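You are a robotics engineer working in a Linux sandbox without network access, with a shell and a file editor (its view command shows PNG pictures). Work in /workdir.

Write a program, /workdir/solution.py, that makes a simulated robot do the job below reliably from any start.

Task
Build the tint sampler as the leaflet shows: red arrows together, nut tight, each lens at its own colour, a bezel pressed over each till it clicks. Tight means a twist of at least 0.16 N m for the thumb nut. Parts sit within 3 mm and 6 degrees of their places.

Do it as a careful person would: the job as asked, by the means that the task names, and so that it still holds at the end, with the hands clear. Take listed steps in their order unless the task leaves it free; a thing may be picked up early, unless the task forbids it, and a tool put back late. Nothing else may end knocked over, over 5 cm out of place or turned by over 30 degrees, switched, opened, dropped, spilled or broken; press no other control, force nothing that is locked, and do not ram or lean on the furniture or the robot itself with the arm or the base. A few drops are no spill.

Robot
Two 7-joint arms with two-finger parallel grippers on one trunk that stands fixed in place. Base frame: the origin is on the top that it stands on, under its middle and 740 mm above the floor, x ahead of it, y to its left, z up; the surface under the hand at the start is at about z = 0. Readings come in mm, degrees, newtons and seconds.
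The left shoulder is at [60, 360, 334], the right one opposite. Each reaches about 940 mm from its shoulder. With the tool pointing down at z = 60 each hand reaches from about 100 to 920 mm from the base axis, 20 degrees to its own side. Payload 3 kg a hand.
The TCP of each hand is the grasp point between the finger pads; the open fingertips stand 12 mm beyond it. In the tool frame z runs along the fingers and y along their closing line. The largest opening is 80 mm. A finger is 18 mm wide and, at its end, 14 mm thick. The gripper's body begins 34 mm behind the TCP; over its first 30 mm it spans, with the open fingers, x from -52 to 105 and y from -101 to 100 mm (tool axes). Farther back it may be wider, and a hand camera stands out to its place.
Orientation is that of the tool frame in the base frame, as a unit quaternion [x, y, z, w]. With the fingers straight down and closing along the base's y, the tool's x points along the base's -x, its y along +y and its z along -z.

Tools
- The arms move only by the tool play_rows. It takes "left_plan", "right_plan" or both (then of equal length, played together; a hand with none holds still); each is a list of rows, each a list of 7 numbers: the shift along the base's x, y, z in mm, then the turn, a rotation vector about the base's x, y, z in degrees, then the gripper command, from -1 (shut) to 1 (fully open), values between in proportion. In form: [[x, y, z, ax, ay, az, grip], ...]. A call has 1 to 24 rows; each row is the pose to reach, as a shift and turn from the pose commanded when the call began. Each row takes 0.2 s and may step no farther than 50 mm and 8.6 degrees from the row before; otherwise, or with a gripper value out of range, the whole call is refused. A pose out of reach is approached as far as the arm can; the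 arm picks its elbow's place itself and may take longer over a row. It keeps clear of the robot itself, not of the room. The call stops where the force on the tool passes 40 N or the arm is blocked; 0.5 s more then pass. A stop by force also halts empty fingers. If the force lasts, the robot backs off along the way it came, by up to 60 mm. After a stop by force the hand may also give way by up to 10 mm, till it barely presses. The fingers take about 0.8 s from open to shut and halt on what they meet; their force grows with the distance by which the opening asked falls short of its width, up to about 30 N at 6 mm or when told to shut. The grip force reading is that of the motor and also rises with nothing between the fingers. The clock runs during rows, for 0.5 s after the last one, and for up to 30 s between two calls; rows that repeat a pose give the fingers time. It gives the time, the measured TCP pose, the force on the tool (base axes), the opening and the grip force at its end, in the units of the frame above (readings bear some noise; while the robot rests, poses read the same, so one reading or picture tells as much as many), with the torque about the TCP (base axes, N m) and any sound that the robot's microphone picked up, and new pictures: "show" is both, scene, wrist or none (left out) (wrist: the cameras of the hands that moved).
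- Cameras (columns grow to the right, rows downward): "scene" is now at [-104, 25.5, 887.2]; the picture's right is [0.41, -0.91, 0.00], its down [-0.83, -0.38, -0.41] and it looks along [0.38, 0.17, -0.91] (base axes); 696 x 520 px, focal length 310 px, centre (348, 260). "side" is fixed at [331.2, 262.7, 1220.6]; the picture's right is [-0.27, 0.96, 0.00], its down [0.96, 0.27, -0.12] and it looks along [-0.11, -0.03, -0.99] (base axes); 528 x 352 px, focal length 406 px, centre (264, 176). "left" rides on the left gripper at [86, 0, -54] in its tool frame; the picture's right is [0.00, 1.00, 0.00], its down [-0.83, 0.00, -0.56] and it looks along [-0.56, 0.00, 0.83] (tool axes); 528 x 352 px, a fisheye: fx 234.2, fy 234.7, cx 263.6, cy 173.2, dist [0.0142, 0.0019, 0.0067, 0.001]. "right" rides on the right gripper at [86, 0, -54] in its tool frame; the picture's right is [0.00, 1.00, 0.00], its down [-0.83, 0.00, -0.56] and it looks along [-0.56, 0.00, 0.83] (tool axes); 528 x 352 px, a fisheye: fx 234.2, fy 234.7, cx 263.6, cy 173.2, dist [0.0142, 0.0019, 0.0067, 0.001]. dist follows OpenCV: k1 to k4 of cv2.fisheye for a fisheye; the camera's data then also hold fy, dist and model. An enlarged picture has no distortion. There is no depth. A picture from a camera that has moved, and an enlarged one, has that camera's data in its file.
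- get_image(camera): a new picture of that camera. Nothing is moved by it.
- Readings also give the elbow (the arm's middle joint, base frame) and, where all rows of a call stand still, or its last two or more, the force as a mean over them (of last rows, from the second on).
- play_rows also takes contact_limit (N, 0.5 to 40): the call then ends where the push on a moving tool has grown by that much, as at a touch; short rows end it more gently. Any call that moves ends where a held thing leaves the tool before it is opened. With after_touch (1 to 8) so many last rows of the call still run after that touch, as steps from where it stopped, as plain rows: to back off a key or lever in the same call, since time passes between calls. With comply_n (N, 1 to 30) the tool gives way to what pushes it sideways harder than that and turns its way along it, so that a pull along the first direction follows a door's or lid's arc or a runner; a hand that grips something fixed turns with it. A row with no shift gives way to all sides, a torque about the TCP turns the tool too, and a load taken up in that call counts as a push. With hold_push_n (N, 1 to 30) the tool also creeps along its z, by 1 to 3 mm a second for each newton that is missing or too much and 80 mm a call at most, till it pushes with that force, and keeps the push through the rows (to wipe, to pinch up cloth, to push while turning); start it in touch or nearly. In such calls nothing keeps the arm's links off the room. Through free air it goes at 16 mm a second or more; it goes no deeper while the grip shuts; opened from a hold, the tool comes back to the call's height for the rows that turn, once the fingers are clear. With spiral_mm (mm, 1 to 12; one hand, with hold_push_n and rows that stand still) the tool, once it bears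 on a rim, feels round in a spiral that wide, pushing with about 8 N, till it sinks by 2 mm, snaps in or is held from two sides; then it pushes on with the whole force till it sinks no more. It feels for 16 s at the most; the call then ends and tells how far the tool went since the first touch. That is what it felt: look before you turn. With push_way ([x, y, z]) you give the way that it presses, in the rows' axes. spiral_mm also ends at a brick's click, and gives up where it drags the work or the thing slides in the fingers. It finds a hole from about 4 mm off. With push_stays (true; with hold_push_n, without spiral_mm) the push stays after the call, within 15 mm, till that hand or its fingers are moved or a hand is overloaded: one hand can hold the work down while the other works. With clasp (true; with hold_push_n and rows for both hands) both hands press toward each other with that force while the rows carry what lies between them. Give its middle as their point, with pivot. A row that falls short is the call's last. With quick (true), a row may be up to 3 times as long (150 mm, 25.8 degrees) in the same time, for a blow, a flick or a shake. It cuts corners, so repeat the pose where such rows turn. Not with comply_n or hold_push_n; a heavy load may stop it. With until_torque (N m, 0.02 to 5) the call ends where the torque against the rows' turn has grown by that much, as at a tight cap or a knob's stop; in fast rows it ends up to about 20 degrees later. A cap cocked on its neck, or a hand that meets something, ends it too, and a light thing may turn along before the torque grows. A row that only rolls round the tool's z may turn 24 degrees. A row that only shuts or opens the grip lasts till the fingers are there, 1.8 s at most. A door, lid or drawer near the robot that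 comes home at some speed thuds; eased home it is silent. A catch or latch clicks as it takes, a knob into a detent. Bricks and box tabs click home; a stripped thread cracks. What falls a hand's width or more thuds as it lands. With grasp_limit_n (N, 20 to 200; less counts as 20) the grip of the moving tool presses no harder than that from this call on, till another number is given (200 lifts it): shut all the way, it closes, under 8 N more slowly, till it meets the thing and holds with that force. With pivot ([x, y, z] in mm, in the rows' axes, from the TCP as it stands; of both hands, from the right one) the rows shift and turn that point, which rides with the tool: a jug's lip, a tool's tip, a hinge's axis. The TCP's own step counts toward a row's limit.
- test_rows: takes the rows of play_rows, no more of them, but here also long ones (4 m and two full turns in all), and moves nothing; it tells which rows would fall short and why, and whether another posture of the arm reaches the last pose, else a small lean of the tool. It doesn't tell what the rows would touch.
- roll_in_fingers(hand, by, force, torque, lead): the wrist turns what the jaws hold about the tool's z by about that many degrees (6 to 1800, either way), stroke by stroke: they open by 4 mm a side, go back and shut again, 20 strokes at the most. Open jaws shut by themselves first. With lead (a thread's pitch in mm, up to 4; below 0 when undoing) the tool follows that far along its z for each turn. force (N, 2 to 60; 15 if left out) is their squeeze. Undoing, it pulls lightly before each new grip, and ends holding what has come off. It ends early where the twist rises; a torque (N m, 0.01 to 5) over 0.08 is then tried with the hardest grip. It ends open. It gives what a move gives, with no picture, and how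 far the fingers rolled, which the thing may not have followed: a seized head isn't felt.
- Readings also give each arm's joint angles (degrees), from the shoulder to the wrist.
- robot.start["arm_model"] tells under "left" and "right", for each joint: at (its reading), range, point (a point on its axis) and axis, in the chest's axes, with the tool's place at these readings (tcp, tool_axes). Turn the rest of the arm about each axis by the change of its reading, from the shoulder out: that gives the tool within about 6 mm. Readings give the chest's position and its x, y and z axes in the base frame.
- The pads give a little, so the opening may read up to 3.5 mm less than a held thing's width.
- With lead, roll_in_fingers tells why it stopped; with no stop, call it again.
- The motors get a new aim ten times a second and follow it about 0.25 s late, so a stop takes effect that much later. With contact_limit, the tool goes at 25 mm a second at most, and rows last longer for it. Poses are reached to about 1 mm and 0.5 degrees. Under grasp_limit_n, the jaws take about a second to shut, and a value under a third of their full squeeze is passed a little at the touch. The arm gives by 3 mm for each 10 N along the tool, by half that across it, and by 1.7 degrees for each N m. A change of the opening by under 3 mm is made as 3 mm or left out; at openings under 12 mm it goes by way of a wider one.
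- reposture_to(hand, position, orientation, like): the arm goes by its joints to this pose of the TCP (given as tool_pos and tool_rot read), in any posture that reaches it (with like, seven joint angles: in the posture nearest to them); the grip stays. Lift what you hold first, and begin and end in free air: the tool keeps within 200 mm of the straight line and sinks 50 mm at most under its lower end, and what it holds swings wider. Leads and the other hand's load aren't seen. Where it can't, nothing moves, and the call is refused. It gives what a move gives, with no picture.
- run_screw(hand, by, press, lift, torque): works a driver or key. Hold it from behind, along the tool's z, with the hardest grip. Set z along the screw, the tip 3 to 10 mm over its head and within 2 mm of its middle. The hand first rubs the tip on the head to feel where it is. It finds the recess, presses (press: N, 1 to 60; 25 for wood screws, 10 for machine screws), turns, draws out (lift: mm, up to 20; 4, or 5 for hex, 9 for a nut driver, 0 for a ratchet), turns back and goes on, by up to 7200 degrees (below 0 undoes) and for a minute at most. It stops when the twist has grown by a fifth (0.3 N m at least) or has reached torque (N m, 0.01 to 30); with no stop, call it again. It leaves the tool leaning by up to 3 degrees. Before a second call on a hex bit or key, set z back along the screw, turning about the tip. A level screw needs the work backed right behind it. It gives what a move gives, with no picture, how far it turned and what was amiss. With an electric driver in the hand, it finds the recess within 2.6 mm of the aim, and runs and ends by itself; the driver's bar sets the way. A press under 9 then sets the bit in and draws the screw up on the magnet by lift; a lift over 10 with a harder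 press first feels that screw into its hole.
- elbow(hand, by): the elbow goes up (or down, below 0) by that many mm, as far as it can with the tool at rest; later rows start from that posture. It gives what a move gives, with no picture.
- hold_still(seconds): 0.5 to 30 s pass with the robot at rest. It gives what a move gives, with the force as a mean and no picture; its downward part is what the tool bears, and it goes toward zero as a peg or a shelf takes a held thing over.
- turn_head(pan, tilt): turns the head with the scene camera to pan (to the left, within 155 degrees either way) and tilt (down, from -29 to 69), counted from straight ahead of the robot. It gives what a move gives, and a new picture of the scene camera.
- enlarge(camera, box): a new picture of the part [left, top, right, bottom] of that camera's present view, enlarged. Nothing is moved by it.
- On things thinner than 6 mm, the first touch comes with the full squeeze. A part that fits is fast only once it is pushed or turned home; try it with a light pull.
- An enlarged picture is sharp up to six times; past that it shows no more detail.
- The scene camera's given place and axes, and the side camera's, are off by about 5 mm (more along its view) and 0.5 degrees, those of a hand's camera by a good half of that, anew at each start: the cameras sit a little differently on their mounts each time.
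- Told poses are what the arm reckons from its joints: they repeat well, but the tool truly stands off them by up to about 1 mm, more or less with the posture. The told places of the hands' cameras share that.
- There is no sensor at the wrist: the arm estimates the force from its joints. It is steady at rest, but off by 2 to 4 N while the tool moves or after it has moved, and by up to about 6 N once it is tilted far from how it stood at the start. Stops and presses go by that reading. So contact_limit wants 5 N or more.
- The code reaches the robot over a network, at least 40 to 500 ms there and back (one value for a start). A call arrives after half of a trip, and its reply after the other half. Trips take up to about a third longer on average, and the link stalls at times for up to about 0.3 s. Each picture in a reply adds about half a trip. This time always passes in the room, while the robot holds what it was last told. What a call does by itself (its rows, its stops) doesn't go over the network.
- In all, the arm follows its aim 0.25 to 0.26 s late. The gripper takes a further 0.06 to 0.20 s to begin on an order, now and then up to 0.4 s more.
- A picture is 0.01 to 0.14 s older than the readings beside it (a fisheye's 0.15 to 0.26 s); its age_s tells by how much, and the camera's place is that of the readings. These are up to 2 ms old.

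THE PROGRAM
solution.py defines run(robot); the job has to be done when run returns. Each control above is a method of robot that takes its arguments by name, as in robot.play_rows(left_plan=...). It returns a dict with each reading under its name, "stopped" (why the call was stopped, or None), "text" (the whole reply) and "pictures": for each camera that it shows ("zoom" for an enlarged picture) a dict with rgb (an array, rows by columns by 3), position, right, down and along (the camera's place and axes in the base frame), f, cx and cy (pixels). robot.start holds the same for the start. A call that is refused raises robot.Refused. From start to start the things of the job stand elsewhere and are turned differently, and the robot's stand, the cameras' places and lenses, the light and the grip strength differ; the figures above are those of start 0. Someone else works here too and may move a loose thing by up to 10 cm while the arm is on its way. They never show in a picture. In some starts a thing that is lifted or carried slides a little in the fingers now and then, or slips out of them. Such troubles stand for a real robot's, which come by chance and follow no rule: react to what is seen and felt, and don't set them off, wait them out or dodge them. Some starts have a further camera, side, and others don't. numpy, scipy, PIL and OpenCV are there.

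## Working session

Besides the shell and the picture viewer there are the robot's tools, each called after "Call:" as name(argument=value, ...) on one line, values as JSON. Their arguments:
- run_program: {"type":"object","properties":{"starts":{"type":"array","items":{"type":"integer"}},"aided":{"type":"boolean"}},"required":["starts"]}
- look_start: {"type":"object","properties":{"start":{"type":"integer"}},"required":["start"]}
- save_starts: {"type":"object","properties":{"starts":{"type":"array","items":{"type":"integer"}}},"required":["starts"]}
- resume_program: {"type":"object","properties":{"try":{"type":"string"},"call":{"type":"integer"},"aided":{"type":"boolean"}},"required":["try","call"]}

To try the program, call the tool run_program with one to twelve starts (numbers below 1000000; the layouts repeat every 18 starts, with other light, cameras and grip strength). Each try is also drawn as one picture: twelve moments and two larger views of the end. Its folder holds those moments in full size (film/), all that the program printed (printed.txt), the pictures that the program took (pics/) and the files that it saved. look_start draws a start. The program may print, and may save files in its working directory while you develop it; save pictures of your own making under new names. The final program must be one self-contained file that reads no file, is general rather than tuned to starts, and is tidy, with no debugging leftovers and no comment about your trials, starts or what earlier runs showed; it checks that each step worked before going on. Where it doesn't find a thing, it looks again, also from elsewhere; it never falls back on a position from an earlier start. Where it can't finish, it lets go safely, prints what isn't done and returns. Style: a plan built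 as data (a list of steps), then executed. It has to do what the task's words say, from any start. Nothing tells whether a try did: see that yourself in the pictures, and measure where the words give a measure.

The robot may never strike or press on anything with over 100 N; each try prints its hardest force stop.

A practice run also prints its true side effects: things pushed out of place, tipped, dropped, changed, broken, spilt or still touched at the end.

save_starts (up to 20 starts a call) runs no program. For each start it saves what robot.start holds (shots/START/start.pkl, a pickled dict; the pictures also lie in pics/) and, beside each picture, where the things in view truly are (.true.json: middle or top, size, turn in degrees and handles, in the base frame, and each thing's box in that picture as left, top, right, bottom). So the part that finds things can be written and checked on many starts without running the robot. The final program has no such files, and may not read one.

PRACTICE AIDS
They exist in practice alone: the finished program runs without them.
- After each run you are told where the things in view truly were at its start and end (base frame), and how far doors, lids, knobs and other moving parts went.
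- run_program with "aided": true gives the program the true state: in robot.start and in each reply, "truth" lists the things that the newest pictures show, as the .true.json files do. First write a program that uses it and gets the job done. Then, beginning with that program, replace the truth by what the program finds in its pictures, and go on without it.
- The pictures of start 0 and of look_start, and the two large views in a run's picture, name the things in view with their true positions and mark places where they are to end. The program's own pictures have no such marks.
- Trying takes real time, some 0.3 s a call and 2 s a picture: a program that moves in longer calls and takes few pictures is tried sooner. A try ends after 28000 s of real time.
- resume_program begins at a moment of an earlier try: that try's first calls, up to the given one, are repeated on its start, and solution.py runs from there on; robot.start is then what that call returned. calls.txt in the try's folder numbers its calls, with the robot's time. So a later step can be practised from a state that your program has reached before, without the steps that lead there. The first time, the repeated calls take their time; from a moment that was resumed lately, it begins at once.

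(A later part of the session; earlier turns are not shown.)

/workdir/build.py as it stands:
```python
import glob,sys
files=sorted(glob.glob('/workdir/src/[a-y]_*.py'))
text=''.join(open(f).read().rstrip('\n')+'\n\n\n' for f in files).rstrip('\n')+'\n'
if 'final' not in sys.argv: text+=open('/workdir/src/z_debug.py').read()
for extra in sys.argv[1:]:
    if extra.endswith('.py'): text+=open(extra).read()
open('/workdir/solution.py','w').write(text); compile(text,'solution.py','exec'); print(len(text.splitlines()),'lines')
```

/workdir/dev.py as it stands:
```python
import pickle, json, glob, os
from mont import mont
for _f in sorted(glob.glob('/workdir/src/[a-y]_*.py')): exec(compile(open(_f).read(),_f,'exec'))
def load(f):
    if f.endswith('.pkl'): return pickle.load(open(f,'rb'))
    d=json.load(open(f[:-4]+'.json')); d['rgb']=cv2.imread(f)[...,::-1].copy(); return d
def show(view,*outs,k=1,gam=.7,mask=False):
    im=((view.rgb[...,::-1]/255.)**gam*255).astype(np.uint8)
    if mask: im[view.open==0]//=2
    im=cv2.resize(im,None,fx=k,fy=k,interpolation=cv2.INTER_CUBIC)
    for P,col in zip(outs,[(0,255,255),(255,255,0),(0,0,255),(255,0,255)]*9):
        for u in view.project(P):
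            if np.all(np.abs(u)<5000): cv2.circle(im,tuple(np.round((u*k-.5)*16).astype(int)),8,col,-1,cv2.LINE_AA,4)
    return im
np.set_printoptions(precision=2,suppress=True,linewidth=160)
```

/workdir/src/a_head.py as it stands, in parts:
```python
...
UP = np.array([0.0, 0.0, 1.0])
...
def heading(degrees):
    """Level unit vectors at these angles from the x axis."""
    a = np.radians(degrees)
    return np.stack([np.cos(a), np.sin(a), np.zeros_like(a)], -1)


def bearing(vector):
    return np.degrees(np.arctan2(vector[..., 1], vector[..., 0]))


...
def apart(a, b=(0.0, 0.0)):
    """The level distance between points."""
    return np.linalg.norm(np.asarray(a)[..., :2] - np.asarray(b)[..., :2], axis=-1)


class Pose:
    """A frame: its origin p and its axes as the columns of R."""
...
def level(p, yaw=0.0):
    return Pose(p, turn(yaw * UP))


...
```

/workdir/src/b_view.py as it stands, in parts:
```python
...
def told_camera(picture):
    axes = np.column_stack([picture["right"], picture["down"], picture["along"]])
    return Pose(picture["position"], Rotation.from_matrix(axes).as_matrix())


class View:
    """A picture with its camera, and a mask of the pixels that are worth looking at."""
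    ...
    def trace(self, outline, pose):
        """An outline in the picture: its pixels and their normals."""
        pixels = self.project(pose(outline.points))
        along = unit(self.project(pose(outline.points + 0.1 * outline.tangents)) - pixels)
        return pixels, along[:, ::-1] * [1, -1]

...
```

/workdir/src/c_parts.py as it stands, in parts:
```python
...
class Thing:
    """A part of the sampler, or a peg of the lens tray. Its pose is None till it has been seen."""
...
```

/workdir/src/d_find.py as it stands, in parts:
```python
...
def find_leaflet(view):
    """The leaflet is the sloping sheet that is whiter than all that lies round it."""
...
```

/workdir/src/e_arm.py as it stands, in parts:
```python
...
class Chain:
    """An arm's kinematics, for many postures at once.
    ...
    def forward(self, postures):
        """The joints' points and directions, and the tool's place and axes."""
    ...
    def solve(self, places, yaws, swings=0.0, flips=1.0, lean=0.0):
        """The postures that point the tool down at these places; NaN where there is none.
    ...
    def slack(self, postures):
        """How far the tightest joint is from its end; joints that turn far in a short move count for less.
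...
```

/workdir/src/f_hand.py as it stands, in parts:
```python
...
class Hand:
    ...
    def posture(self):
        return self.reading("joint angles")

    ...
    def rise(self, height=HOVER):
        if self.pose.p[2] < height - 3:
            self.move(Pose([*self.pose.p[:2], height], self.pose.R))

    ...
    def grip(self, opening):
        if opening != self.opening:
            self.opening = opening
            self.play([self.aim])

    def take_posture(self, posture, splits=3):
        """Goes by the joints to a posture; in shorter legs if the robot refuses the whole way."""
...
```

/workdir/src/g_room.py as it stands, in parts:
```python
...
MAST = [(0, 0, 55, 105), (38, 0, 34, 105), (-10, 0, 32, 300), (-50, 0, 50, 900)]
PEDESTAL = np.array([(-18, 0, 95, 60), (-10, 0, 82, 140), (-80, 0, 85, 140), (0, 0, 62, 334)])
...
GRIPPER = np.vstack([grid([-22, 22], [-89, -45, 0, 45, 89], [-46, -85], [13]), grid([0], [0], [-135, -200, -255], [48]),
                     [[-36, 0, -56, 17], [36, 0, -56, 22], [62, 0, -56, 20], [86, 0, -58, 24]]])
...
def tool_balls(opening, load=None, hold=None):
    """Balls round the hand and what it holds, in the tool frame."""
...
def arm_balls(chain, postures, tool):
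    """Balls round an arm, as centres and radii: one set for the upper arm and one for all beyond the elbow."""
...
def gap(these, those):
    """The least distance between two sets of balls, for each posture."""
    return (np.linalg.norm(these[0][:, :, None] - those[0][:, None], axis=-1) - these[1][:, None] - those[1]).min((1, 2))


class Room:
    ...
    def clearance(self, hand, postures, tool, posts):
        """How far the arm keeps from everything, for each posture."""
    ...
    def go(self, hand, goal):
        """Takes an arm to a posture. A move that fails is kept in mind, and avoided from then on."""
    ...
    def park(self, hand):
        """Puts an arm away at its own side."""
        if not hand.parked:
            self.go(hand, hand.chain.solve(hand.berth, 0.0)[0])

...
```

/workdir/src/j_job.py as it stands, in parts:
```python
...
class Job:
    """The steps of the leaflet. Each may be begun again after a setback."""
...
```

```bash
cd /workdir; cat > t19.py <<'EOF'
exec(open('xcommon.py').read())
import re
s=load('shots/0/start.pkl')
CH={k:Chain(s['arm_model'][k], Pose(s["chest position"], np.transpose(s["chest axes"]))) for k in('left','right')}
PARK={k:c.solve(c.shoulder*[1,1,0]+[0,580*np.sign(c.shoulder[1]),330],0.)[0] for k,c in CH.items()}
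def comps(side,q):
    c=CH[side]; o='left' if side=='right' else 'right'; tool=tool_balls(52.)
    up,out=arm_balls(c,q[None],tool); oth=arm_balls(CH[o],PARK[o][None],GRIPPER)[0]
    def pd(posts):
        posts=np.array(posts,float); aside=apart(out[0][:,:,None],posts)-posts[:,2]; above=out[0][:,:,None,2]-posts[:,3]
        return (np.where((aside>0)&(above>0),np.hypot(aside,above),np.maximum(aside,above)).min(2)-out[1]).min()
    own=[p[...,:5,:] if p.ndim>1 else p[:5] for p in up]
    _,_,P,R=c.forward(q[None])
    return np.array([gap(out,own)[0],gap(out,oth)[0],pd(PEDESTAL+[*c.shoulder[:2],0,0]),pd(PEDESTAL+[*CH[o].shoulder[:2],0,0]),pd(MAST)]),P[0],bearing(R[0,:,0])+180,Pose(P[0],R[0]).tilt
if __name__=='__main__':
  print(PARK)
  print('own other ownped otherped mast')
  for f in sorted(glob.glob('runs/03[5-9]*/trace.txt')):
    L=open(f).read().split('\n'); seen=set()
    for i,l in enumerate(L):
        m=re.search(r'LEG (\w+) (\[.*?\]) (\[.*?\]) (.*)',l)
        if m and 'refused' in L[i-1]:
            a,b=np.array(eval(m[2])),np.array(eval(m[3]))
            if tuple(b//6) in seen: continue
            seen.add(tuple(b//6))
            ca,cb=comps(m[1],a),comps(m[1],b); print(f[5:16],m[1][0],m[4][:5],a.astype(int),'d',(b-a).astype(int),ca[0].round().astype(int),cb[0].round().astype(int),cb[1].round().astype(int),'y%d t%d'%cb[2:])
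  acc=[]
  for f in sorted(glob.glob('runs/03[5-9]*/trace.txt')):
    for l in open(f):
        m=re.search(r'travel (\w+) .*yaw \S+ \[(.*)\]',l)
        if m: q=np.array(m[2].split(),float); acc.append((*comps(m[1],q)[0],))
  acc=np.array(acc); print(len(acc)); print(np.sort(acc,0)[:14].round().T)
EOF
python t19.py
```

```text
{'left': array([-90.  ,   5.62,  -0.  , 111.76,  -0.  ,  62.62, -90.  ]), 'right': array([-90.  ,   5.63,   0.  , 111.75,   0.  ,  62.62, -90.  ])}
own other ownped otherped mast
036_start54 r bezel [ 73  33   1 108  -1  38 -18] d [ 3  2 -1 -2  1  1  4] [154  52 320  37 123] [154  27 324  12 110] [215 263  92] y89 t0
036_start54 r bezel [  37   42   41  108  -40   51 -153] d [-4  5  6 -3 -6  1 -6] [154  36 319  32 167] [155  32 324  22 177] [222 244  88] y262 t3
036_start54 r bezel [ 35  45  44 104 -44  53   6] d [-5  7  8 -1 -8  0 10] [155  35 326  43 184] [156  28 327  16 182] [217 259  86] y90 t0
036_start54 r bezel [ 27  46  51 108 -46  49  45] d [ 1  3  1 -3 -3  2  8] [154  62 319  39 175] [155  48 324  24 181] [229 253 102] y50 t0
036_start60 l None [ 51  44  24  92  -2  43 -78] d [ 2  6  4 -3  0 -2  1] [159  67 347  98 206] [159  32 350  34 192] [ 196 -348   91] y210 t20
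036_start60 l None [ 51  46  25  90  -3  45 -81] d [ 1  1  0 -2  1  2 -4] [159  61 349  93 208] [160  52 352  84 205] [ 242 -330  111] y204 t16
036_start60 l None [ 39  60  45  90 -32  47 -57] d [-3  3  5  0 -7  1  6] [159  47 347  35 221] [159  40 347  29 219] [ 190 -322   57] y215 t15
036_start60 r None [  70   18  -66  162 -140  -20  -62] d [  9   7  -1  -1 -15  -8   3] [ 61 546  72 509 241] [ 51 527  16 526 240] [ 203 -348   89] y225 t19
036_start60 l None [ 73  36  -8  97  34  47 -89] d [11  5 -7 -3  8 -2 -1] [158  98 341 142 163] [159  39 344  78 121] [ 252 -320  119] y227 t20
036_start63 l brown [ 76  26   0 108   0  46  -3] d [-1  5  1 -6  0  1  4] [154  32 324  21 100] [156  22 334  13 109] [ 219 -279  154] y285 t0
036_start63 l brown [ 70  28   4 106  -2  46  45] d [ 2  7 -2 -8  1  2  0] [154  37 327  47 125] [158  39 339  50 131] [ 247 -284  136] y330 t1
036_start71 l None [ 77  26   2 122  -2  32   0] d [ 8  0 -2  0  2  0 -5] [145  56 292  30  82] [145  41 292  29  41] [ 110 -212   93] y269 t0
394
[[36. 36. 51. 52. 52. 54. 56. 57. 61. 66. 79. 79. 81. 82.]
 [30. 33. 43. 45. 49. 52. 55. 56. 56. 56. 56. 57. 57. 57.]
 [11. 16. 19. 24. 25. 25. 38. 44. 55. 55. 56. 59. 60. 60.]
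 [23. 28. 29. 33. 36. 37. 38. 38. 38. 38. 38. 38. 39. 39.]
 [11. 12. 14. 15. 21. 23. 28. 28. 29. 30. 30. 31. 33. 33.]]
```

```bash
cd /workdir; cat > x3.py <<'EOF'
import json
def run(robot):
    job=Job(robot); room=job.room
    key={656:0,500:1,623:2,648:3,550:4,563:5}; k=key[min(key,key=lambda x:abs(x-robot.start['left_tool_pos'][0]))]
    p=robot.start['pictures']['scene']; 
    for h in job.hands: h.rise(330)
    for h in job.hands: room.park(h)
    room.leaflet=find_leaflet(View(p,told_camera(p))).pose
    hand,other=job.hands if k%2==0 else job.hands[::-1]
    j1=[-90,-150,30][k//2]
    q=np.array([j1,0,-90-j1,112,0,68,-90.])
    if j1!=-90: other.take_posture(q)
    print(k,hand.side,other.posture)
    hand.grip(52.)
    out=open('probe.jsonl','w',buffering=1)
    room.things=[Thing('wheel',pose=level([300,0,0]))]; room.things=[]
    base=other.chain.shoulder*[1,1,0]
    for ang in (0,30,60):
      for swing in (0,45,-45):
        way=heading(-ang*other.outward); first=True
        yaws=sorted(range(0,360,30),key=lambda y:np.nan_to_num(hand.chain.solve(base+200*way+90*UP,y,swing)[0][6]))
        for yaw in yaws:
            safe=hand.chain.solve(base+270*way+90*UP,yaw,swing)
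            if hand.chain.slack(safe)[0]<3 or room.clearance(hand,safe,tool_balls(52.),room.posts())[0]<15: continue
            try: room.go(hand,safe[0])
            except Setback as e: print('skip',ang,swing,yaw,e); continue
            res=None
            for r in range(110,270,6):
                q=hand.chain.solve(base+r*way+90*UP,yaw,swing)
                if hand.chain.slack(q)[0]<1: continue
                if room.clearance(hand,q,tool_balls(52.),room.posts())[0]<-8: continue
                try: hand.take_posture(q[0],0); break
                except Refusal: res=q[0]
                except Setback as e: print('stop',ang,swing,yaw,r,e); break
            t=[job.link('test_rows',**{hand.side+'_plan':[[*d,0,0,0,.3]]})['text'][:420] for d in ((-60*way).tolist(),[0,0,-75.])]
            out.write(json.dumps(dict(side=hand.side,park=other.posture.tolist(),ang=ang,swing=swing,yaw=yaw,r=r,ok=hand.posture.tolist(),no=None if res is None else res.tolist(),t=t))+'\n')
EOF
python build.py final x3.py; python - <<'EOF'
import pickle
for i in (2,3,4,5,6,7): print(i,pickle.load(open(f'/workdir/shots/{i}/start.pkl','rb'))['left_tool_pos'])
EOF
```

```text
1672 lines
2 [656.4, 204.1, 267.9]
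3 [499.8, 295.9, 339.9]
4 [623.3, 231.3, 299.9]
5 [647.9, 258.5, 331.4]
6 [550.0, 139.9, 300.6]
7 [563.4, 249.9, 319.5]
```

Call:
run_program(starts=[2,3,4,5,6,7])

```text
start 2: the program ran to its end; ended at 275 s after 341 calls; force stops 0; side effects: none; picture: runs/037_start2/film.png
truly, at the start (base frame, mm): sampler foot middle [340.0, 180.0, 29.0], turned -90.0 degrees; lens wheel middle [403.0, 507.0, 12.0], turned 179.0 degrees; tinted lens disc middle [300.0, -85.0, 23.0], turned -90.0 degrees; tinted lens disc middle [227.0, -151.0, 23.0], turned -88.0 degrees; tinted lens disc middle [301.0, -226.0, 23.0], turned -88.0 degrees; tinted lens disc middle [238.0, -11.0, 23.0], turned -113.0 degrees; tinted lens disc middle [227.0, -228.0, 23.0], turned -94.0 degrees; tinted lens disc middle [296.0, -158.0, 23.0], turned -81.0 degrees; tinted lens disc middle [230.0, -85.0, 23.0], turned -99.0 degrees; tinted lens disc middle [300.0, -15.0, 23.0], turned -90.0 degrees; thumb nut middle [455.0, 336.0, 8.0], turned -85.0 degrees; bezel ring middle [399.0, 6.0, 5.0], turned -5.0 degrees; bezel ring middle [129.0, 68.0, 5.0], turned -114.0 degrees; bezel ring middle [401.0, -324.0, 5.0], turned 94.0 degrees; bezel ring middle [399.0, -107.0, 5.0], turned 165.0 degrees; bezel ring middle [490.0, -15.0, 5.0], turned 155.0 degrees
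truly, at the end (base frame, mm): sampler foot middle [340.0, 180.0, 29.0], turned -90.0 degrees; lens wheel middle [403.0, 507.0, 12.0], turned 179.0 degrees; tinted lens disc middle [300.0, -85.0, 23.0], turned -90.0 degrees; tinted lens disc middle [227.0, -151.0, 23.0], turned -88.0 degrees; tinted lens disc middle [301.0, -226.0, 23.0], turned -88.0 degrees; tinted lens disc middle [238.0, -11.0, 23.0], turned -113.0 degrees; tinted lens disc middle [227.0, -228.0, 23.0], turned -94.0 degrees; tinted lens disc middle [296.0, -158.0, 23.0], turned -81.0 degrees; tinted lens disc middle [230.0, -85.0, 23.0], turned -99.0 degrees; tinted lens disc middle [300.0, -15.0, 23.0], turned -90.0 degrees; thumb nut middle [455.0, 336.0, 8.0], turned -85.0 degrees; bezel ring middle [399.0, 6.0, 5.0], turned -5.0 degrees; bezel ring middle [129.0, 68.0, 5.0], turned -114.0 degrees; bezel ring middle [401.0, -324.0, 5.0], turned 94.0 degrees; bezel ring middle [399.0, -107.0, 5.0], turned 165.0 degrees; bezel ring middle [490.0, -15.0, 5.0], turned 155.0 degrees
0 left [-87.    5.6  -3.1 111.8   0.3  62.7 -90.2]
skip 0 0 90 reposture_to was refused: it found no way there; nothing moved
skip 0 0 120 reposture_to was refused: it found no way there; nothing moved
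skip 0 0 150 reposture_to was refused: it found no way there; nothing moved
skip 0 0 180 reposture_to was refused: it found no way there; nothing moved
skip 0 0 210 reposture_to was refused: it found no way there; nothing moved
skip 0 0 240 reposture_to was refused: it found no way there; nothing moved
skip 0 0 270 reposture_to was refused: it found no way there; nothing moved
skip 0 0 300 reposture_to was refused: it found no way there; nothing moved
skip 0 0 330 reposture_to was refused: it found no way there; nothing moved
skip 0 0 0 reposture_to was refused: it found no way there; nothing moved
skip 0 0 30 reposture_to was refused: it found no way there; nothing moved

start 3: the program ran to its end; ended at 194 s after 340 calls; force stops 0; side effects: none; picture: runs/037_start3/film.png
truly, at the start (base frame, mm): sampler foot middle [340.0, 180.0, 29.0], turned -90.0 degrees; lens wheel middle [262.0, 570.0, 12.0], turned 131.0 degrees; tinted lens disc middle [293.0, -88.0, 23.0], turned -94.0 degrees; tinted lens disc middle [230.0, -155.0, 23.0], turned -90.0 degrees; tinted lens disc middle [300.0, -225.0, 23.0], turned -90.0 degrees; tinted lens disc middle [236.0, -16.0, 23.0], turned -87.0 degrees; tinted lens disc middle [230.0, -225.0, 23.0], turned -90.0 degrees; tinted lens disc middle [308.0, -148.0, 23.0], turned -90.0 degrees; tinted lens disc middle [230.0, -85.0, 23.0], turned -90.0 degrees; tinted lens disc middle [294.0, -23.0, 23.0], turned -93.0 degrees; thumb nut middle [499.0, 397.0, 8.0], turned -46.0 degrees; bezel ring middle [385.0, -328.0, 5.0], turned 53.0 degrees; bezel ring middle [99.0, 175.0, 5.0], turned 147.0 degrees; bezel ring middle [490.0, -354.0, 5.0], turned -98.0 degrees; bezel ring middle [116.0,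 -160.0, 5.0], turned -95.0 degrees; bezel ring middle [416.0, -11.0, 5.0], turned 13.0 degrees
truly, at the end (base frame, mm): sampler foot middle [340.0, 180.0, 29.0], turned -90.0 degrees; lens wheel middle [262.0, 570.0, 12.0], turned 131.0 degrees; tinted lens disc middle [293.0, -88.0, 23.0], turned -94.0 degrees; tinted lens disc middle [230.0, -155.0, 23.0], turned -90.0 degrees; tinted lens disc middle [300.0, -225.0, 23.0], turned -90.0 degrees; tinted lens disc middle [236.0, -16.0, 23.0], turned -87.0 degrees; tinted lens disc middle [230.0, -225.0, 23.0], turned -90.0 degrees; tinted lens disc middle [308.0, -148.0, 23.0], turned -90.0 degrees; tinted lens disc middle [230.0, -85.0, 23.0], turned -90.0 degrees; tinted lens disc middle [294.0, -23.0, 23.0], turned -93.0 degrees; thumb nut middle [499.0, 397.0, 8.0], turned -46.0 degrees; bezel ring middle [385.0, -328.0, 5.0], turned 53.0 degrees; bezel ring middle [99.0, 175.0, 5.0], turned 147.0 degrees; bezel ring middle [490.0, -354.0, 5.0], turned -98.0 degrees; bezel ring middle [116.0, -160.0, 5.0], turned -95.0 degrees; bezel ring middle [416.0, -11.0, 5.0], turned 13.0 degrees
1 right [-84.3   5.6  -5.8 111.8   0.8  62.7 -90.7]
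skip 0 0 270 reposture_to was refused: it found no way there; nothing moved
skip 0 0 240 reposture_to was refused: it found no way there; nothing moved
skip 0 0 210 reposture_to was refused: it found no way there; nothing moved
skip 0 0 180 reposture_to was refused: it found no way there; nothing moved
skip 0 0 150 reposture_to was refused: it found no way there; nothing moved
skip 0 0 120 reposture_to was refused: it found no way there; nothing moved
skip 0 0 90 reposture_to was refused: it found no way there; nothing moved
skip 0 0 60 reposture_to was refused: it found no way there; nothing moved
skip 0 0 30 reposture_to was refused: it found no way there; nothing moved
skip 0 0 0 reposture_to was refused: it found no way there; nothing moved
skip 0 0 330 reposture_to was refused: it found no way there; nothing moved

start 4: the program ran to its end; ended at 192 s after 436 calls; force stops 0; side effects: none; picture: runs/037_start4/film.png
truly, at the start (base frame, mm): sampler foot middle [340.0, 180.0, 29.0], turned -90.0 degrees; lens wheel middle [263.0, 585.0, 12.0], turned -98.0 degrees; tinted lens disc middle [300.0, -85.0, 23.0], turned -90.0 degrees; tinted lens disc middle [227.0, -153.0, 23.0], turned -80.0 degrees; tinted lens disc middle [303.0, -230.0, 23.0], turned -97.0 degrees; tinted lens disc middle [236.0, -10.0, 23.0], turned -85.0 degrees; tinted lens disc middle [230.0, -225.0, 23.0], turned -90.0 degrees; tinted lens disc middle [305.0, -154.0, 23.0], turned -97.0 degrees; tinted lens disc middle [234.0, -91.0, 23.0], turned -92.0 degrees; tinted lens disc middle [296.0, -8.0, 23.0], turned -86.0 degrees; thumb nut middle [333.0, 392.0, 8.0], turned 131.0 degrees; bezel ring middle [355.0, -367.0, 5.0], turned 36.0 degrees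; bezel ring middle [112.0, 82.0, 5.0], turned -118.0 degrees; bezel ring middle [658.0, -192.0, 5.0], turned -105.0 degrees; bezel ring middle [381.0, -235.0, 5.0], turned -115.0 degrees; bezel ring middle [394.0, -1.0, 5.0], turned 47.0 degrees
truly, at the end (base frame, mm): sampler foot middle [340.0, 180.0, 29.0], turned -90.0 degrees; lens wheel middle [263.0, 585.0, 12.0], turned -98.0 degrees; tinted lens disc middle [300.0, -85.0, 23.0], turned -90.0 degrees; tinted lens disc middle [227.0, -153.0, 23.0], turned -80.0 degrees; tinted lens disc middle [303.0, -230.0, 23.0], turned -97.0 degrees; tinted lens disc middle [236.0, -10.0, 23.0], turned -85.0 degrees; tinted lens disc middle [230.0, -225.0, 23.0], turned -90.0 degrees; tinted lens disc middle [305.0, -154.0, 23.0], turned -97.0 degrees; tinted lens disc middle [234.0, -91.0, 23.0], turned -92.0 degrees; tinted lens disc middle [296.0, -8.0, 23.0], turned -86.0 degrees; thumb nut middle [333.0, 392.0, 8.0], turned 131.0 degrees; bezel ring middle [355.0, -367.0, 5.0], turned 36.0 degrees; bezel ring middle [112.0, 82.0, 5.0], turned -118.0 degrees; bezel ring middle [658.0, -192.0, 5.0], turned -105.0 degrees; bezel ring middle [381.0, -235.0, 5.0], turned -115.0 degrees; bezel ring middle [394.0, -1.0, 5.0], turned 47.0 degrees
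2 left [-1.287e+02  1.000e-01  3.870e+01  1.120e+02  1.000e-01  6.780e+01
 -9.020e+01]

start 5: the program ran to its end; ended at 267 s after 434 calls; force stops 0; side effects: none; picture: runs/037_start5/film.png
truly, at the start (base frame, mm): sampler foot middle [362.0, 161.0, 29.0], turned -93.0 degrees; lens wheel middle [317.0, 513.0, 12.0], turned -170.0 degrees; tinted lens disc middle [294.0, -83.0, 23.0], turned -96.0 degrees; tinted lens disc middle [231.0, -158.0, 23.0], turned -95.0 degrees; tinted lens disc middle [296.0, -220.0, 23.0], turned -89.0 degrees; tinted lens disc middle [230.0, -15.0, 23.0], turned -90.0 degrees; tinted lens disc middle [225.0, -229.0, 23.0], turned -90.0 degrees; tinted lens disc middle [300.0, -155.0, 23.0], turned -90.0 degrees; tinted lens disc middle [230.0, -85.0, 23.0], turned -90.0 degrees; tinted lens disc middle [296.0, -18.0, 23.0], turned -89.0 degrees; thumb nut middle [415.0, 344.0, 8.0], turned -40.0 degrees; bezel ring middle [123.0, -99.0, 5.0], turned -69.0 degrees; bezel ring middle [116.0, 167.0, 5.0], turned -168.0 degrees; bezel ring middle [370.0, -44.0, 5.0], turned -175.0 degrees; bezel ring middle [577.0, -223.0, 5.0], turned -63.0 degrees; bezel ring middle [450.0, -38.0, 5.0], turned 171.0 degrees
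truly, at the end (base frame, mm): sampler foot middle [362.0, 161.0, 29.0], turned -93.0 degrees; lens wheel middle [317.0, 513.0, 12.0], turned -170.0 degrees; tinted lens disc middle [294.0, -83.0, 23.0], turned -96.0 degrees; tinted lens disc middle [231.0, -158.0, 23.0], turned -95.0 degrees; tinted lens disc middle [296.0, -220.0, 23.0], turned -89.0 degrees; tinted lens disc middle [230.0, -15.0, 23.0], turned -90.0 degrees; tinted lens disc middle [225.0, -229.0, 23.0], turned -90.0 degrees; tinted lens disc middle [300.0, -155.0, 23.0], turned -90.0 degrees; tinted lens disc middle [230.0, -85.0, 23.0], turned -90.0 degrees; tinted lens disc middle [296.0, -18.0, 23.0], turned -89.0 degrees; thumb nut middle [415.0, 344.0, 8.0], turned -40.0 degrees; bezel ring middle [123.0, -99.0, 5.0], turned -69.0 degrees; bezel ring middle [41.0, 179.0, 5.0], turned -167.0 degrees; bezel ring middle [370.0, -44.0, 5.0], turned -175.0 degrees; bezel ring middle [577.0, -223.0, 5.0], turned -63.0 degrees; bezel ring middle [450.0, -38.0, 5.0], turned 171.0 degrees
3 right [-1.256e+02 -1.000e-01  3.550e+01  1.121e+02  2.000e-01  6.790e+01
 -9.030e+01]

start 6: the program ran to its end; ended at 244 s after 453 calls; force stops 0; side effects: none; picture: runs/037_start6/film.png
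truly, at the start (base frame, mm): sampler foot middle [340.0, 180.0, 29.0], turned -90.0 degrees; lens wheel middle [342.0, 540.0, 12.0], turned 104.0 degrees; tinted lens disc middle [307.0, -87.0, 23.0], turned -86.0 degrees; tinted lens disc middle [231.0, -148.0, 23.0], turned -94.0 degrees; tinted lens disc middle [300.0, -225.0, 23.0], turned -90.0 degrees; tinted lens disc middle [231.0, -17.0, 23.0], turned -96.0 degrees; tinted lens disc middle [231.0, -226.0, 23.0], turned -94.0 degrees; tinted lens disc middle [295.0, -152.0, 23.0], turned -89.0 degrees; tinted lens disc middle [230.0, -85.0, 23.0], turned -90.0 degrees; tinted lens disc middle [295.0, -18.0, 23.0], turned -98.0 degrees; thumb nut middle [518.0, 292.0, 8.0], turned 105.0 degrees; bezel ring middle [541.0, -62.0, 5.0], turned -129.0 degrees; bezel ring middle [386.0, -87.0, 5.0], turned -90.0 degrees; bezel ring middle [457.0, -246.0, 5.0], turned -69.0 degrees; bezel ring middle [347.0, -302.0, 5.0], turned -107.0 degrees; bezel ring middle [427.0, -1.0, 5.0], turned 142.0 degrees
truly, at the end (base frame, mm): sampler foot middle [340.0, 180.0, 29.0], turned -90.0 degrees; lens wheel middle [342.0, 540.0, 12.0], turned 104.0 degrees; tinted lens disc middle [307.0, -87.0, 23.0], turned -86.0 degrees; tinted lens disc middle [231.0, -148.0, 23.0], turned -94.0 degrees; tinted lens disc middle [300.0, -225.0, 23.0], turned -90.0 degrees; tinted lens disc middle [231.0, -17.0, 23.0], turned -96.0 degrees; tinted lens disc middle [231.0, -226.0, 23.0], turned -94.0 degrees; tinted lens disc middle [295.0, -152.0, 23.0], turned -89.0 degrees; tinted lens disc middle [230.0, -85.0, 23.0], turned -90.0 degrees; tinted lens disc middle [295.0, -18.0, 23.0], turned -98.0 degrees; thumb nut middle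 [518.0, 292.0, 8.0], turned 105.0 degrees; bezel ring middle [541.0, -62.0, 5.0], turned -129.0 degrees; bezel ring middle [386.0, -87.0, 5.0], turned -90.0 degrees; bezel ring middle [457.0, -246.0, 5.0], turned -69.0 degrees; bezel ring middle [347.0, -302.0, 5.0], turned -107.0 degrees; bezel ring middle [427.0, -1.0, 5.0], turned 142.0 degrees
4 left [  1.8   1.1 -92.2 112.    1.   67.9 -90.6]

start 7: the program ran to its end; ended at 269 s after 419 calls; force stops 0; side effects: none; picture: runs/037_start7/film.png
truly, at the start (base frame, mm): sampler foot middle [393.0, 170.0, 29.0], turned 90.0 degrees; lens wheel middle [273.0, 562.0, 12.0], turned 17.0 degrees; tinted lens disc middle [295.0, -79.0, 23.0], turned -89.0 degrees; tinted lens disc middle [238.0, -149.0, 23.0], turned -86.0 degrees; tinted lens disc middle [300.0, -225.0, 23.0], turned -90.0 degrees; tinted lens disc middle [234.0, -10.0, 23.0], turned -95.0 degrees; tinted lens disc middle [234.0, -226.0, 23.0], turned -105.0 degrees; tinted lens disc middle [306.0, -152.0, 23.0], turned -92.0 degrees; tinted lens disc middle [223.0, -86.0, 23.0], turned -89.0 degrees; tinted lens disc middle [305.0, -14.0, 23.0], turned -88.0 degrees; thumb nut middle [489.0, 484.0, 8.0], turned 23.0 degrees; bezel ring middle [375.0, 0.0, 5.0], turned -90.0 degrees; bezel ring middle [195.0, 184.0, 5.0], turned 103.0 degrees; bezel ring middle [412.0, -90.0, 5.0], turned 119.0 degrees; bezel ring middle [94.0, -165.0, 5.0], turned 93.0 degrees; bezel ring middle [629.0, -211.0, 5.0], turned -156.0 degrees
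truly, at the end (base frame, mm): sampler foot middle [393.0, 170.0, 29.0], turned 90.0 degrees; lens wheel middle [273.0, 562.0, 12.0], turned 17.0 degrees; tinted lens disc middle [295.0, -79.0, 23.0], turned -89.0 degrees; tinted lens disc middle [238.0, -149.0, 23.0], turned -86.0 degrees; tinted lens disc middle [300.0, -225.0, 23.0], turned -90.0 degrees; tinted lens disc middle [234.0, -10.0, 23.0], turned -95.0 degrees; tinted lens disc middle [234.0, -226.0, 23.0], turned -105.0 degrees; tinted lens disc middle [306.0, -152.0, 23.0], turned -92.0 degrees; tinted lens disc middle [223.0, -86.0, 23.0], turned -89.0 degrees; tinted lens disc middle [305.0, -14.0, 23.0], turned -88.0 degrees; thumb nut middle [489.0, 484.0, 8.0], turned 23.0 degrees; bezel ring middle [375.0, 0.0, 5.0], turned -90.0 degrees; bezel ring middle [195.0, 184.0, 5.0], turned 103.0 degrees; bezel ring middle [412.0, -90.0, 5.0], turned 119.0 degrees; bezel ring middle [94.0, -165.0, 5.0], turned 93.0 degrees; bezel ring middle [629.0, -211.0, 5.0], turned -156.0 degrees
5 right [  13.1    0.5 -103.3  112.1    0.5   67.8  -90.4]
```

```bash
cd /workdir; cat > t20.py <<'EOF'
exec(open('t19.py').read().split("if __name__")[0])
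D=[json.loads(l) for f in sorted(glob.glob('runs/037*/probe.jsonl')) for l in open(f)]
import collections
if __name__=='__main__':
  G=collections.defaultdict(dict)
  for d in D: G[(d['side'][0],round(d['park'][0]),d['ang'],d['swing'])][d['yaw']]=d['r'] if d['no'] else -d['r']
  print(' '*18,*['%4d'%y for y in range(0,360,30)])
  for k,v in sorted(G.items()): print('%-18s'%str(k).replace(' ',''),*['%4s'%v.get(y,'.') for y in range(0,360,30)])
  for d in D[:3]: print(d['t'])
EOF
python t20.py
```

```text
                      0   30   60   90  120  150  180  210  240  270  300  330
('l',-129,0,0)        .    .    .  218  212  218    .    .    .    .    .    .
('l',-128,0,0)      218  218    .    .    .    .  218  218  218  218  218  218
('l',-128,30,0)     194  212    .  200  206  194  158  158  158  194  206  194
('l',-128,60,-45)     .    .  212  194  194  206  200 -188 -188 -188  194  212
('l',-128,60,0)     194  194    .  194  194  206  200  158  158  158  194  212
('l',-87,30,0)        .    .    .  194  206  194  176  176  176    .    .    .
('l',-86,30,0)      194  212    .    .    .    .    .    .    .  194  206  194
('l',-86,60,-45)      .    .  212  194  194  206  200 -188 -188 -188  194  212
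('l',-86,60,0)      194  194    .  194  194  206  194  158  158  158  194  206
('l',2,0,0)         224  224    .  224  218  224  224  224  218  224  224  224
('l',2,30,0)        206  212    .  206  206  200  206  206  206  206  206  206
('l',2,60,0)        194    .    .  194  194  206  194  176  176  176  194  206
('l',3,60,-45)        .    .  212  194  194  206  194 -188 -188 -188  194  206
('l',3,60,0)          .  194    .    .    .    .    .    .    .    .    .    .
('r',-125,0,0)      218  224  218  224  218  218  218  218  218  218    .  224
('r',-125,30,0)     194  194  206  194  158  158  158  194  206  194    .  212
('r',-125,60,0)     194  212  194  158  158  158  200  206  194  194    .  194
('r',-125,60,45)      .    .    .    .    .    .    .    .    .    .  212    .
('r',-124,60,45)      .  206  194 -188 -188 -188  194  206  194  194    .    .
('r',-84,30,0)      194  194  212  194  182  182  182  194  206  200    .  212
('r',-84,60,0)      194  212  194  158  158  158  200  206  194  194    .  194
('r',-84,60,45)       .  206  194 -188 -188 -188  194  206  194  194  212    .
('r',12,60,0)       194  206  194  158  164  158  194  206    .    .    .  194
('r',12,60,45)        .  212  194 -188 -188 -188  200  206  194  194  212    .
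('r',13,0,0)        206  206  206  206  206  206  206  206  206  206    .  206
('r',13,30,0)       194  194  206  194  188  188  194  194  206  194    .  212
('r',13,60,0)         .    .    .    .    .    .    .    .  194  194    .    .
["left hand would fall short: row 1 (row 1: the arm would meet the robot's body; short by 60.0 mm and 0.0 degrees; no clear posture reaches the last pose from here)", 'every row is in reach']
["left hand would fall short: row 1 (row 1: the arm would meet the robot's body; short by 59.0 mm and 0.0 degrees; no clear posture reaches the last pose from here; it does with the tool turned by [-15.0, 26.0, 0.0] degrees about the base axes)", 'every row is in reach']
["left hand would fall short: row 1 (row 1: the arm would meet the robot's body; short by 58.0 mm and 0.0 degrees; no clear posture reaches the last pose from here)", 'every row is in reach']
```

```bash
cd /workdir; cat > t21.py <<'EOF'
exec(open('t20.py').read().split("if __name__")[0])
def parts(side,q,park):
    c=CH[side]; o='left' if side=='right' else 'right'; tool=tool_balls(52.)
    up,out=arm_balls(c,q[None],tool); oth=arm_balls(CH[o],np.array(park)[None],GRIPPER)[0]
    C,r=out[0][0],out[1]
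    d=np.linalg.norm(C[:,None]-oth[0][0][None],axis=-1)-r[:,None]-oth[1]
    col=apart(C,CH[o].shoulder)-r-62; col=np.where(C[:,2]>334,np.hypot(col+r,C[:,2]-334)-r,col)
    i,j=np.unravel_index(d.argmin(),d.shape)
    return d.min(),i,j,col.min(),col.argmin()
rows=[]
for d in D:
    if d['no']:
        q=(np.array(d['no'])+CH[d['side']].solve(CH['left' if d['side']=='right' else 'right'].shoulder*[1,1,0]+d['r']*heading(d['ang']*(1 if d['side']=='left' else -1))+90*UP,d['yaw'],d['swing'])[0])/2
        rows.append((d['side'][0],round(d['park'][0]/20)*20,d['ang'],d['swing'],d['yaw'],d['r'],*parts(d['side'],q,d['park'])))
G=collections.defaultdict(dict)
for r in rows: G[r[:4]][r[4]]='%d/%d'%(r[6],r[9])+('' if r[6]>r[9]+15 else '(%d,%d)'%r[7:9])
for k,v in sorted(G.items()):
    if k[3]==0: print('%-13s'%str(k).replace(' ','').replace("'",''),*['%s'%v.get(y,'.') for y in range(0,360,30)])
for sd in('left','right'):
  c=CH[sd]; o='left' if sd=='right' else 'right'
  print(parts(sd,c.solve(CH[o].shoulder*[1,1,0]+[270,0,90],90,0)[0],PARK[o]))
EOF
python t21.py
```

```text
Traceback (most recent call last):
  File "/workdir/t21.py", line 1, in <module>
    exec(open('t20.py').read().split("if __name__")[0])
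    ~~~~^^^^^^^^^^^^^^^^^^^^^^^^^^^^^^^^^^^^^^^^^^^^^^^
  File "<string>", line 1
    exec(open('t19.py').read().split("
                                     ^
SyntaxError: unterminated string literal (detected at line 1)
```

```bash
cd /workdir; python - <<'EOF'
s=open('t19.py').read().split("if __name__")[0]
open('selfc.py','w').write(s+"import collections\nD=[json.loads(l) for f in sorted(glob.glob('runs/037*/probe.jsonl')) for l in open(f)]\n")
t=open('t21.py').read().split('\n',1)[1]; open('t21.py','w').write("exec(open('selfc.py').read())\n"+t)
EOF
python t21.py
```

```text
(l,-120,0,0)  41/43(4,4) 41/51(4,4) . 42/51(4,4) 39/46(4,4) 42/51(4,4) 42/51(4,4) 42/51(4,4) 42/51(4,4) 42/51(4,4) 41/51(4,4) 41/51(4,4)
(l,-120,30,0) 69/38 86/37 . 75/36 81/41 70/31 36/37(28,4) 36/40(28,4) 36/37(28,4) 69/31 81/41 69/31
(l,-120,60,0) 85/31 85/38 . 84/38 84/31 96/41 90/36 51/37(28,3) 51/40(28,3) 51/37(28,3) 84/31 102/47
(l,-80,30,0)  30/38(28,4) 48/37(28,4) . 30/31(28,4) 42/41(28,4) 30/31(28,4) 13/52(28,4) 13/57(28,4) 13/52(28,4) 30/31(28,4) 42/41(28,4) 30/31(28,4)
(l,-80,60,0)  57/31 57/38 . 57/38 57/31 68/41 57/31 23/37(28,4) 23/39(28,4) 23/37(28,4) 57/30 68/41
(l,0,0,0)     49/49(4,4) 49/55(4,4) . 49/55(4,4) 44/51(4,4) 49/55(4,4) 49/55(4,4) 49/55(4,4) 44/51(4,4) 49/55(4,4) 49/55(4,4) 49/55(4,4)
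(l,0,30,0)    51/49(4,4) 56/37 . 51/42(4,4) 51/41(4,4) 47/36(4,4) 51/79(4,4) 51/87(4,4) 51/79(4,4) 51/42(4,4) 51/41(4,4) 51/42(4,4)
(l,0,60,0)    34/31(28,4) 35/38(28,4) . 34/38(28,4) 34/31(28,4) 46/41(28,4) 34/31(28,4) 17/52(28,4) 17/58(28,4) 17/52(28,4) 34/31(28,4) 46/41(28,4)
(r,-120,0,0)  38/42(5,3) 41/55(5,3) 38/51(5,3) 41/55(5,3) 38/51(5,3) 38/51(5,3) 38/51(5,3) 38/51(5,3) 38/51(5,3) 38/51(5,3) . 41/55(5,3)
(r,-120,30,0) 66/38 66/31 77/41 66/31 32/37(28,3) 32/40(28,3) 33/37(28,3) 66/31 78/41 66/31 . 83/36
(r,-120,60,0) 88/31 105/47 88/31 54/37 54/40(28,4) 54/37 93/36 99/41 88/30 88/38 . 88/38
(r,-80,30,0)  29/38(28,3) 29/31(28,3) 46/47(28,3) 29/31(28,3) 17/58(28,3) 17/64(28,3) 17/58(28,3) 29/31(28,3) 40/41(28,3) 35/36(28,3) . 46/36(28,3)
(r,-80,60,0)  54/31 71/47 54/31 21/37(28,3) 21/40(28,3) 21/37(28,3) 60/36 66/41 54/30 54/38 . 54/38
(r,20,0,0)    44/30(5,3) 44/41(5,3) 44/41(5,3) 44/41(5,3) 44/41(5,3) 44/41(5,3) 44/41(5,3) 44/41(5,3) 44/41(5,3) 44/41(5,3) . 44/41(5,3)
(r,20,30,0)   50/38(5,3) 50/31 60/41 50/31 46/63(5,3) 46/70(5,3) 51/68(5,3) 51/31 60/41 51/30 . 65/36
(r,20,60,0)   43/31(28,3) 55/41(28,3) 43/31(28,3) 9/37(28,3) 15/46(28,3) 9/37(28,3) 43/31(28,3) 55/41(28,3) 43/30(28,3) 43/38(28,3) . 43/38(28,3)
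(np.float64(44.97731102447503), np.int64(4), np.int64(4), np.float64(95.93278178823599), np.int64(4))
(np.float64(44.928263755086846), np.int64(5), np.int64(3), np.float64(95.87051500251593), np.int64(5))
```

```bash
cd /workdir; cat > t22.py <<'EOF'
exec(open('selfc.py').read())
print(collections.Counter(d['t'][1][:60] for d in D))
def col(side,q,who):
    c=CH[side]; up,out=arm_balls(c,q[None],tool_balls(52.)); C,r=out[0][0],out[1]
    col=apart(C,CH[who].shoulder)-r-62; col=np.where(C[:,2]>334,np.hypot(col+r,C[:,2]-334)-r,col); return col.min(),col.argmin()
acc=[]
for f in sorted(glob.glob('runs/03[0-6]*/trace.txt')):
    for l in open(f):
        m=re.search(r'travel (\w+) .*yaw \S+ \[(.*)\]',l)
        if m: q=np.array(m[2].split(),float); acc.append((*col(m[1],q,m[1]),comps(m[1],q)[0][0],f[5:16],l.strip()[7:]))
for a in sorted(acc)[:8]: print('%.0f %d own %.0f'%a[:3],*a[3:])
print(col('right',np.array([79,25,-67,161,-155,-28,-59.]),'right'))
for sw in (-30,-20,-15,15,20,30):
    for k,c in CH.items(): print(k,sw,c.solve(c.shoulder*[1,1,0]+[0,580*np.sign(c.shoulder[1]),330],0.,sw)[0].round())
EOF
python t22.py; awk '/STEP press a bezel over the pink/{p=1} p' runs/036_start54/trace.txt | grep -v SETBACK | sed 's/\.0,/,/g; s/  */ /g' | cut -c1-150 | tail -n +38 | grep -v "^ *[0-9.]* !" | head -20
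```

```text
Counter({'every row is in reach': 195, 'right hand would fall short: row 1 (row 1: the arm would mee': 22, 'left hand would fall short: row 1 (row 1: the arm would meet': 19})
29 6 own 51 036_start54   travel left merit 28.0 [ 74. 219.  90.] yaw 135 [ 11.  25.  67. 161. 155. -28.  59.]
32 6 own 66 036_start60   travel right merit 15.8 [ 120. -200.   90.] yaw 300 [ 144.   27.  -67.  158. -156.  -29.  -66.]
34 6 own 56 036_start63  travel right merit 10.4 [ 171. -457.   90.] yaw 180 [  33.   25.  -67.  160. -155.  -29.  -60.]
36 14 own 52 036_start60   travel right merit 14.5 [ 200. -348.   90.] yaw 150 [-66.  24.  66. 161. 155. -29.  55.]
39 32 own 36 036_start71   travel left merit 27.6 [ 80. 160.  90.] yaw 300 [  16.   10.   81.  164.  144.  -18. -108.]
42 14 own 108 036_start63  travel right merit 13.6 [  80. -160.   90.] yaw 195 [  70.   14.  -12.  157. -145.  -29.    9.]
49 15 own 52 036_start62 travel left merit 21.5 [248. 258.  90.] yaw 66 [-34.  12.  76. 162. 141. -19. -36.]
55 14 own 61 036_start62 travel left merit 22.2 [250. 255.  90.] yaw 63 [  87.   11.  -69.  160. -147.  -19. -130.]
(np.float64(28.904480675298288), np.int64(6))
left -30 [ 16. -44. -89. 109. -45.  78. -60.]
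right -30 [ 164.  -44.   89.  109.   45.   78. -120.]
left -20 [-163.   27.   83.  110.  -29.   69.  -70.]
right -20 [ -17.   27.  -83.  110.   29.   69. -110.]
left -15 [-160.   20.   77.  111.  -22.   66.  -75.]
right -15 [ -20.   20.  -77.  111.   22.   66. -105.]
left 15 [ -20.   20.  -77.  111.   22.   66. -105.]
right 15 [-160.   20.   77.  111.  -22.   66.  -75.]
left 20 [ -17.   27.  -83.  110.   29.   69. -110.]
right 20 [-163.   27.   83.  110.  -29.   69.  -70.]
left 30 [ 164.  -44.   89.  109.   45.   78. -120.]
right 30 [ 16. -44. -89. 109. -45.  78. -60.]
 984.8 travel right merit 38.3 [346. 52. 90.] yaw 90 [-18. 52. 70. 131. -69. 52. 9.]
 986.3 sight bezel [345.33 52.07 0.85] yaw -0.0 tilt 0.0 was [345.93 51.5 0. ] [0.94, 0.95, 0.94] v061_bezel
1002.7 LEG right [72, 31, 2, 108, -2, 41, -12.0] [76, 35, -0, 106, 0, 39, -14.0] bezel
1002.7 LEG right [72, 27, 2, 109, -0, 44, -11.0] [76, 35, -0, 106, 0, 39, -14.0] bezel
1002.7 LEG right [68, 19, 3, 111, -0, 50, -8.0] [76, 35, -0, 106, 0, 39, -14.0] bezel
1002.7 LEG right [60, 3, 6, 117, -0, 60, -2.0] [76, 35, -0, 106, 0, 39, -14.0] bezel
1005.0 travel right merit 45.1 [345. 52. 90.] yaw 105 [ 51. 18. 4. 137. -2. 26. -48.]
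1028.3 travel left merit 28.0 [ 74. 219. 90.] yaw 135 [ 11. 25. 67. 161. 155. -28. 59.]
1029.7 sight bezel [ 73.87 218.22 0.6 ] yaw -0.0 tilt 0.0 was [ 74.11 218.54 0. ] [0.97, 0.97, 0.97] v062_bezel
1037.9 == STEP take the hands clear call 565
```

```bash
cd /workdir; cat > t23.py <<'EOF'
exec(open('selfc.py').read())
out=[]
for d in D:
    m=re.search(r'short by ([0-9.]+)',d['t'][1]); short=float(m[1]) if m else 0
    side=d['side']; o='left' if side=='right' else 'right'; c=CH[side]
    P=CH[o].shoulder*[1,1,0]+d['r']*heading(d['ang']*(1 if side=='left' else -1))+(15+short)*UP
    q=c.solve(P,d['yaw'],d['swing']); up,ou=arm_balls(c,q,tool_balls(52.)); C,r=ou[0][0],ou[1]
    posts=PEDESTAL+[*CH[o].shoulder[:2],0,0]; aside=apart(C[:,None],posts)-posts[:,2]; above=C[:,None,2]-posts[:,3]
    dist=np.where((aside>0)&(above>0),np.hypot(aside,above),np.maximum(aside,above))-r[:,None]
    if short: out.append((side[0],round(d['park'][0]),d['ang'],d['swing'],d['yaw'],d['r'],short,dist.min(0).round().astype(int).tolist(),int(dist[:,3].argmin())))
for o in out[::2]: print(*o)
c=CH['left']; print(c.forward(np.array([[-135,18,50,110,-15,66,-80.]]))[2:], c.forward(np.array([[-135,18,50,110,-15,66,-80.]]))[0][0,3])
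EOF
python t23.py
```

```text
l -86 30 0 300 206 67.0 [65, 32, 89, 44] 16
l -86 30 0 30 212 69.0 [71, 29, 90, 40] 32
l -86 60 -45 60 212 67.0 [66, 25, 71, 40] 32
r -84 30 0 0 194 70.0 [70, 28, 80, 41] 32
r -84 60 0 270 194 70.0 [71, 29, 72, 41] 32
r -84 60 45 270 194 13.0 [29, 29, 72, 41] 32
l -128 30 0 300 206 64.0 [62, 32, 89, 44] 16
l -128 30 0 30 212 69.0 [71, 29, 90, 40] 32
l -128 60 -45 60 212 69.0 [68, 25, 71, 40] 32
r -125 30 0 60 206 66.0 [64, 32, 89, 44] 24
r -125 30 0 330 212 67.0 [69, 29, 90, 40] 32
r -125 60 45 300 212 67.0 [66, 25, 71, 40] 32
r -124 60 45 30 206 73.0 [67, 28, 66, 44] 25
l 2 30 0 30 212 67.0 [69, 29, 90, 40] 32
l 2 60 0 330 206 73.0 [67, 28, 66, 44] 16
l 3 60 -45 90 194 67.0 [68, 29, 73, 41] 32
r 13 0 0 0 206 73.0 [72, 24, 91, 34] 32
r 13 30 0 60 206 70.0 [68, 32, 89, 44] 24
r 13 30 0 330 212 69.0 [70, 29, 90, 40] 32
r 12 60 0 30 206 73.0 [67, 28, 66, 44] 14
r 12 60 45 270 194 70.0 [71, 29, 72, 41] 32
(array([[ 69.95, 937.32, 273.76]]), array([[[-1.  ,  0.03, -0.01],
        [ 0.03,  0.99, -0.12],
        [ 0.01, -0.12, -0.99]]])) [  0.01 509.22 618.22]
```

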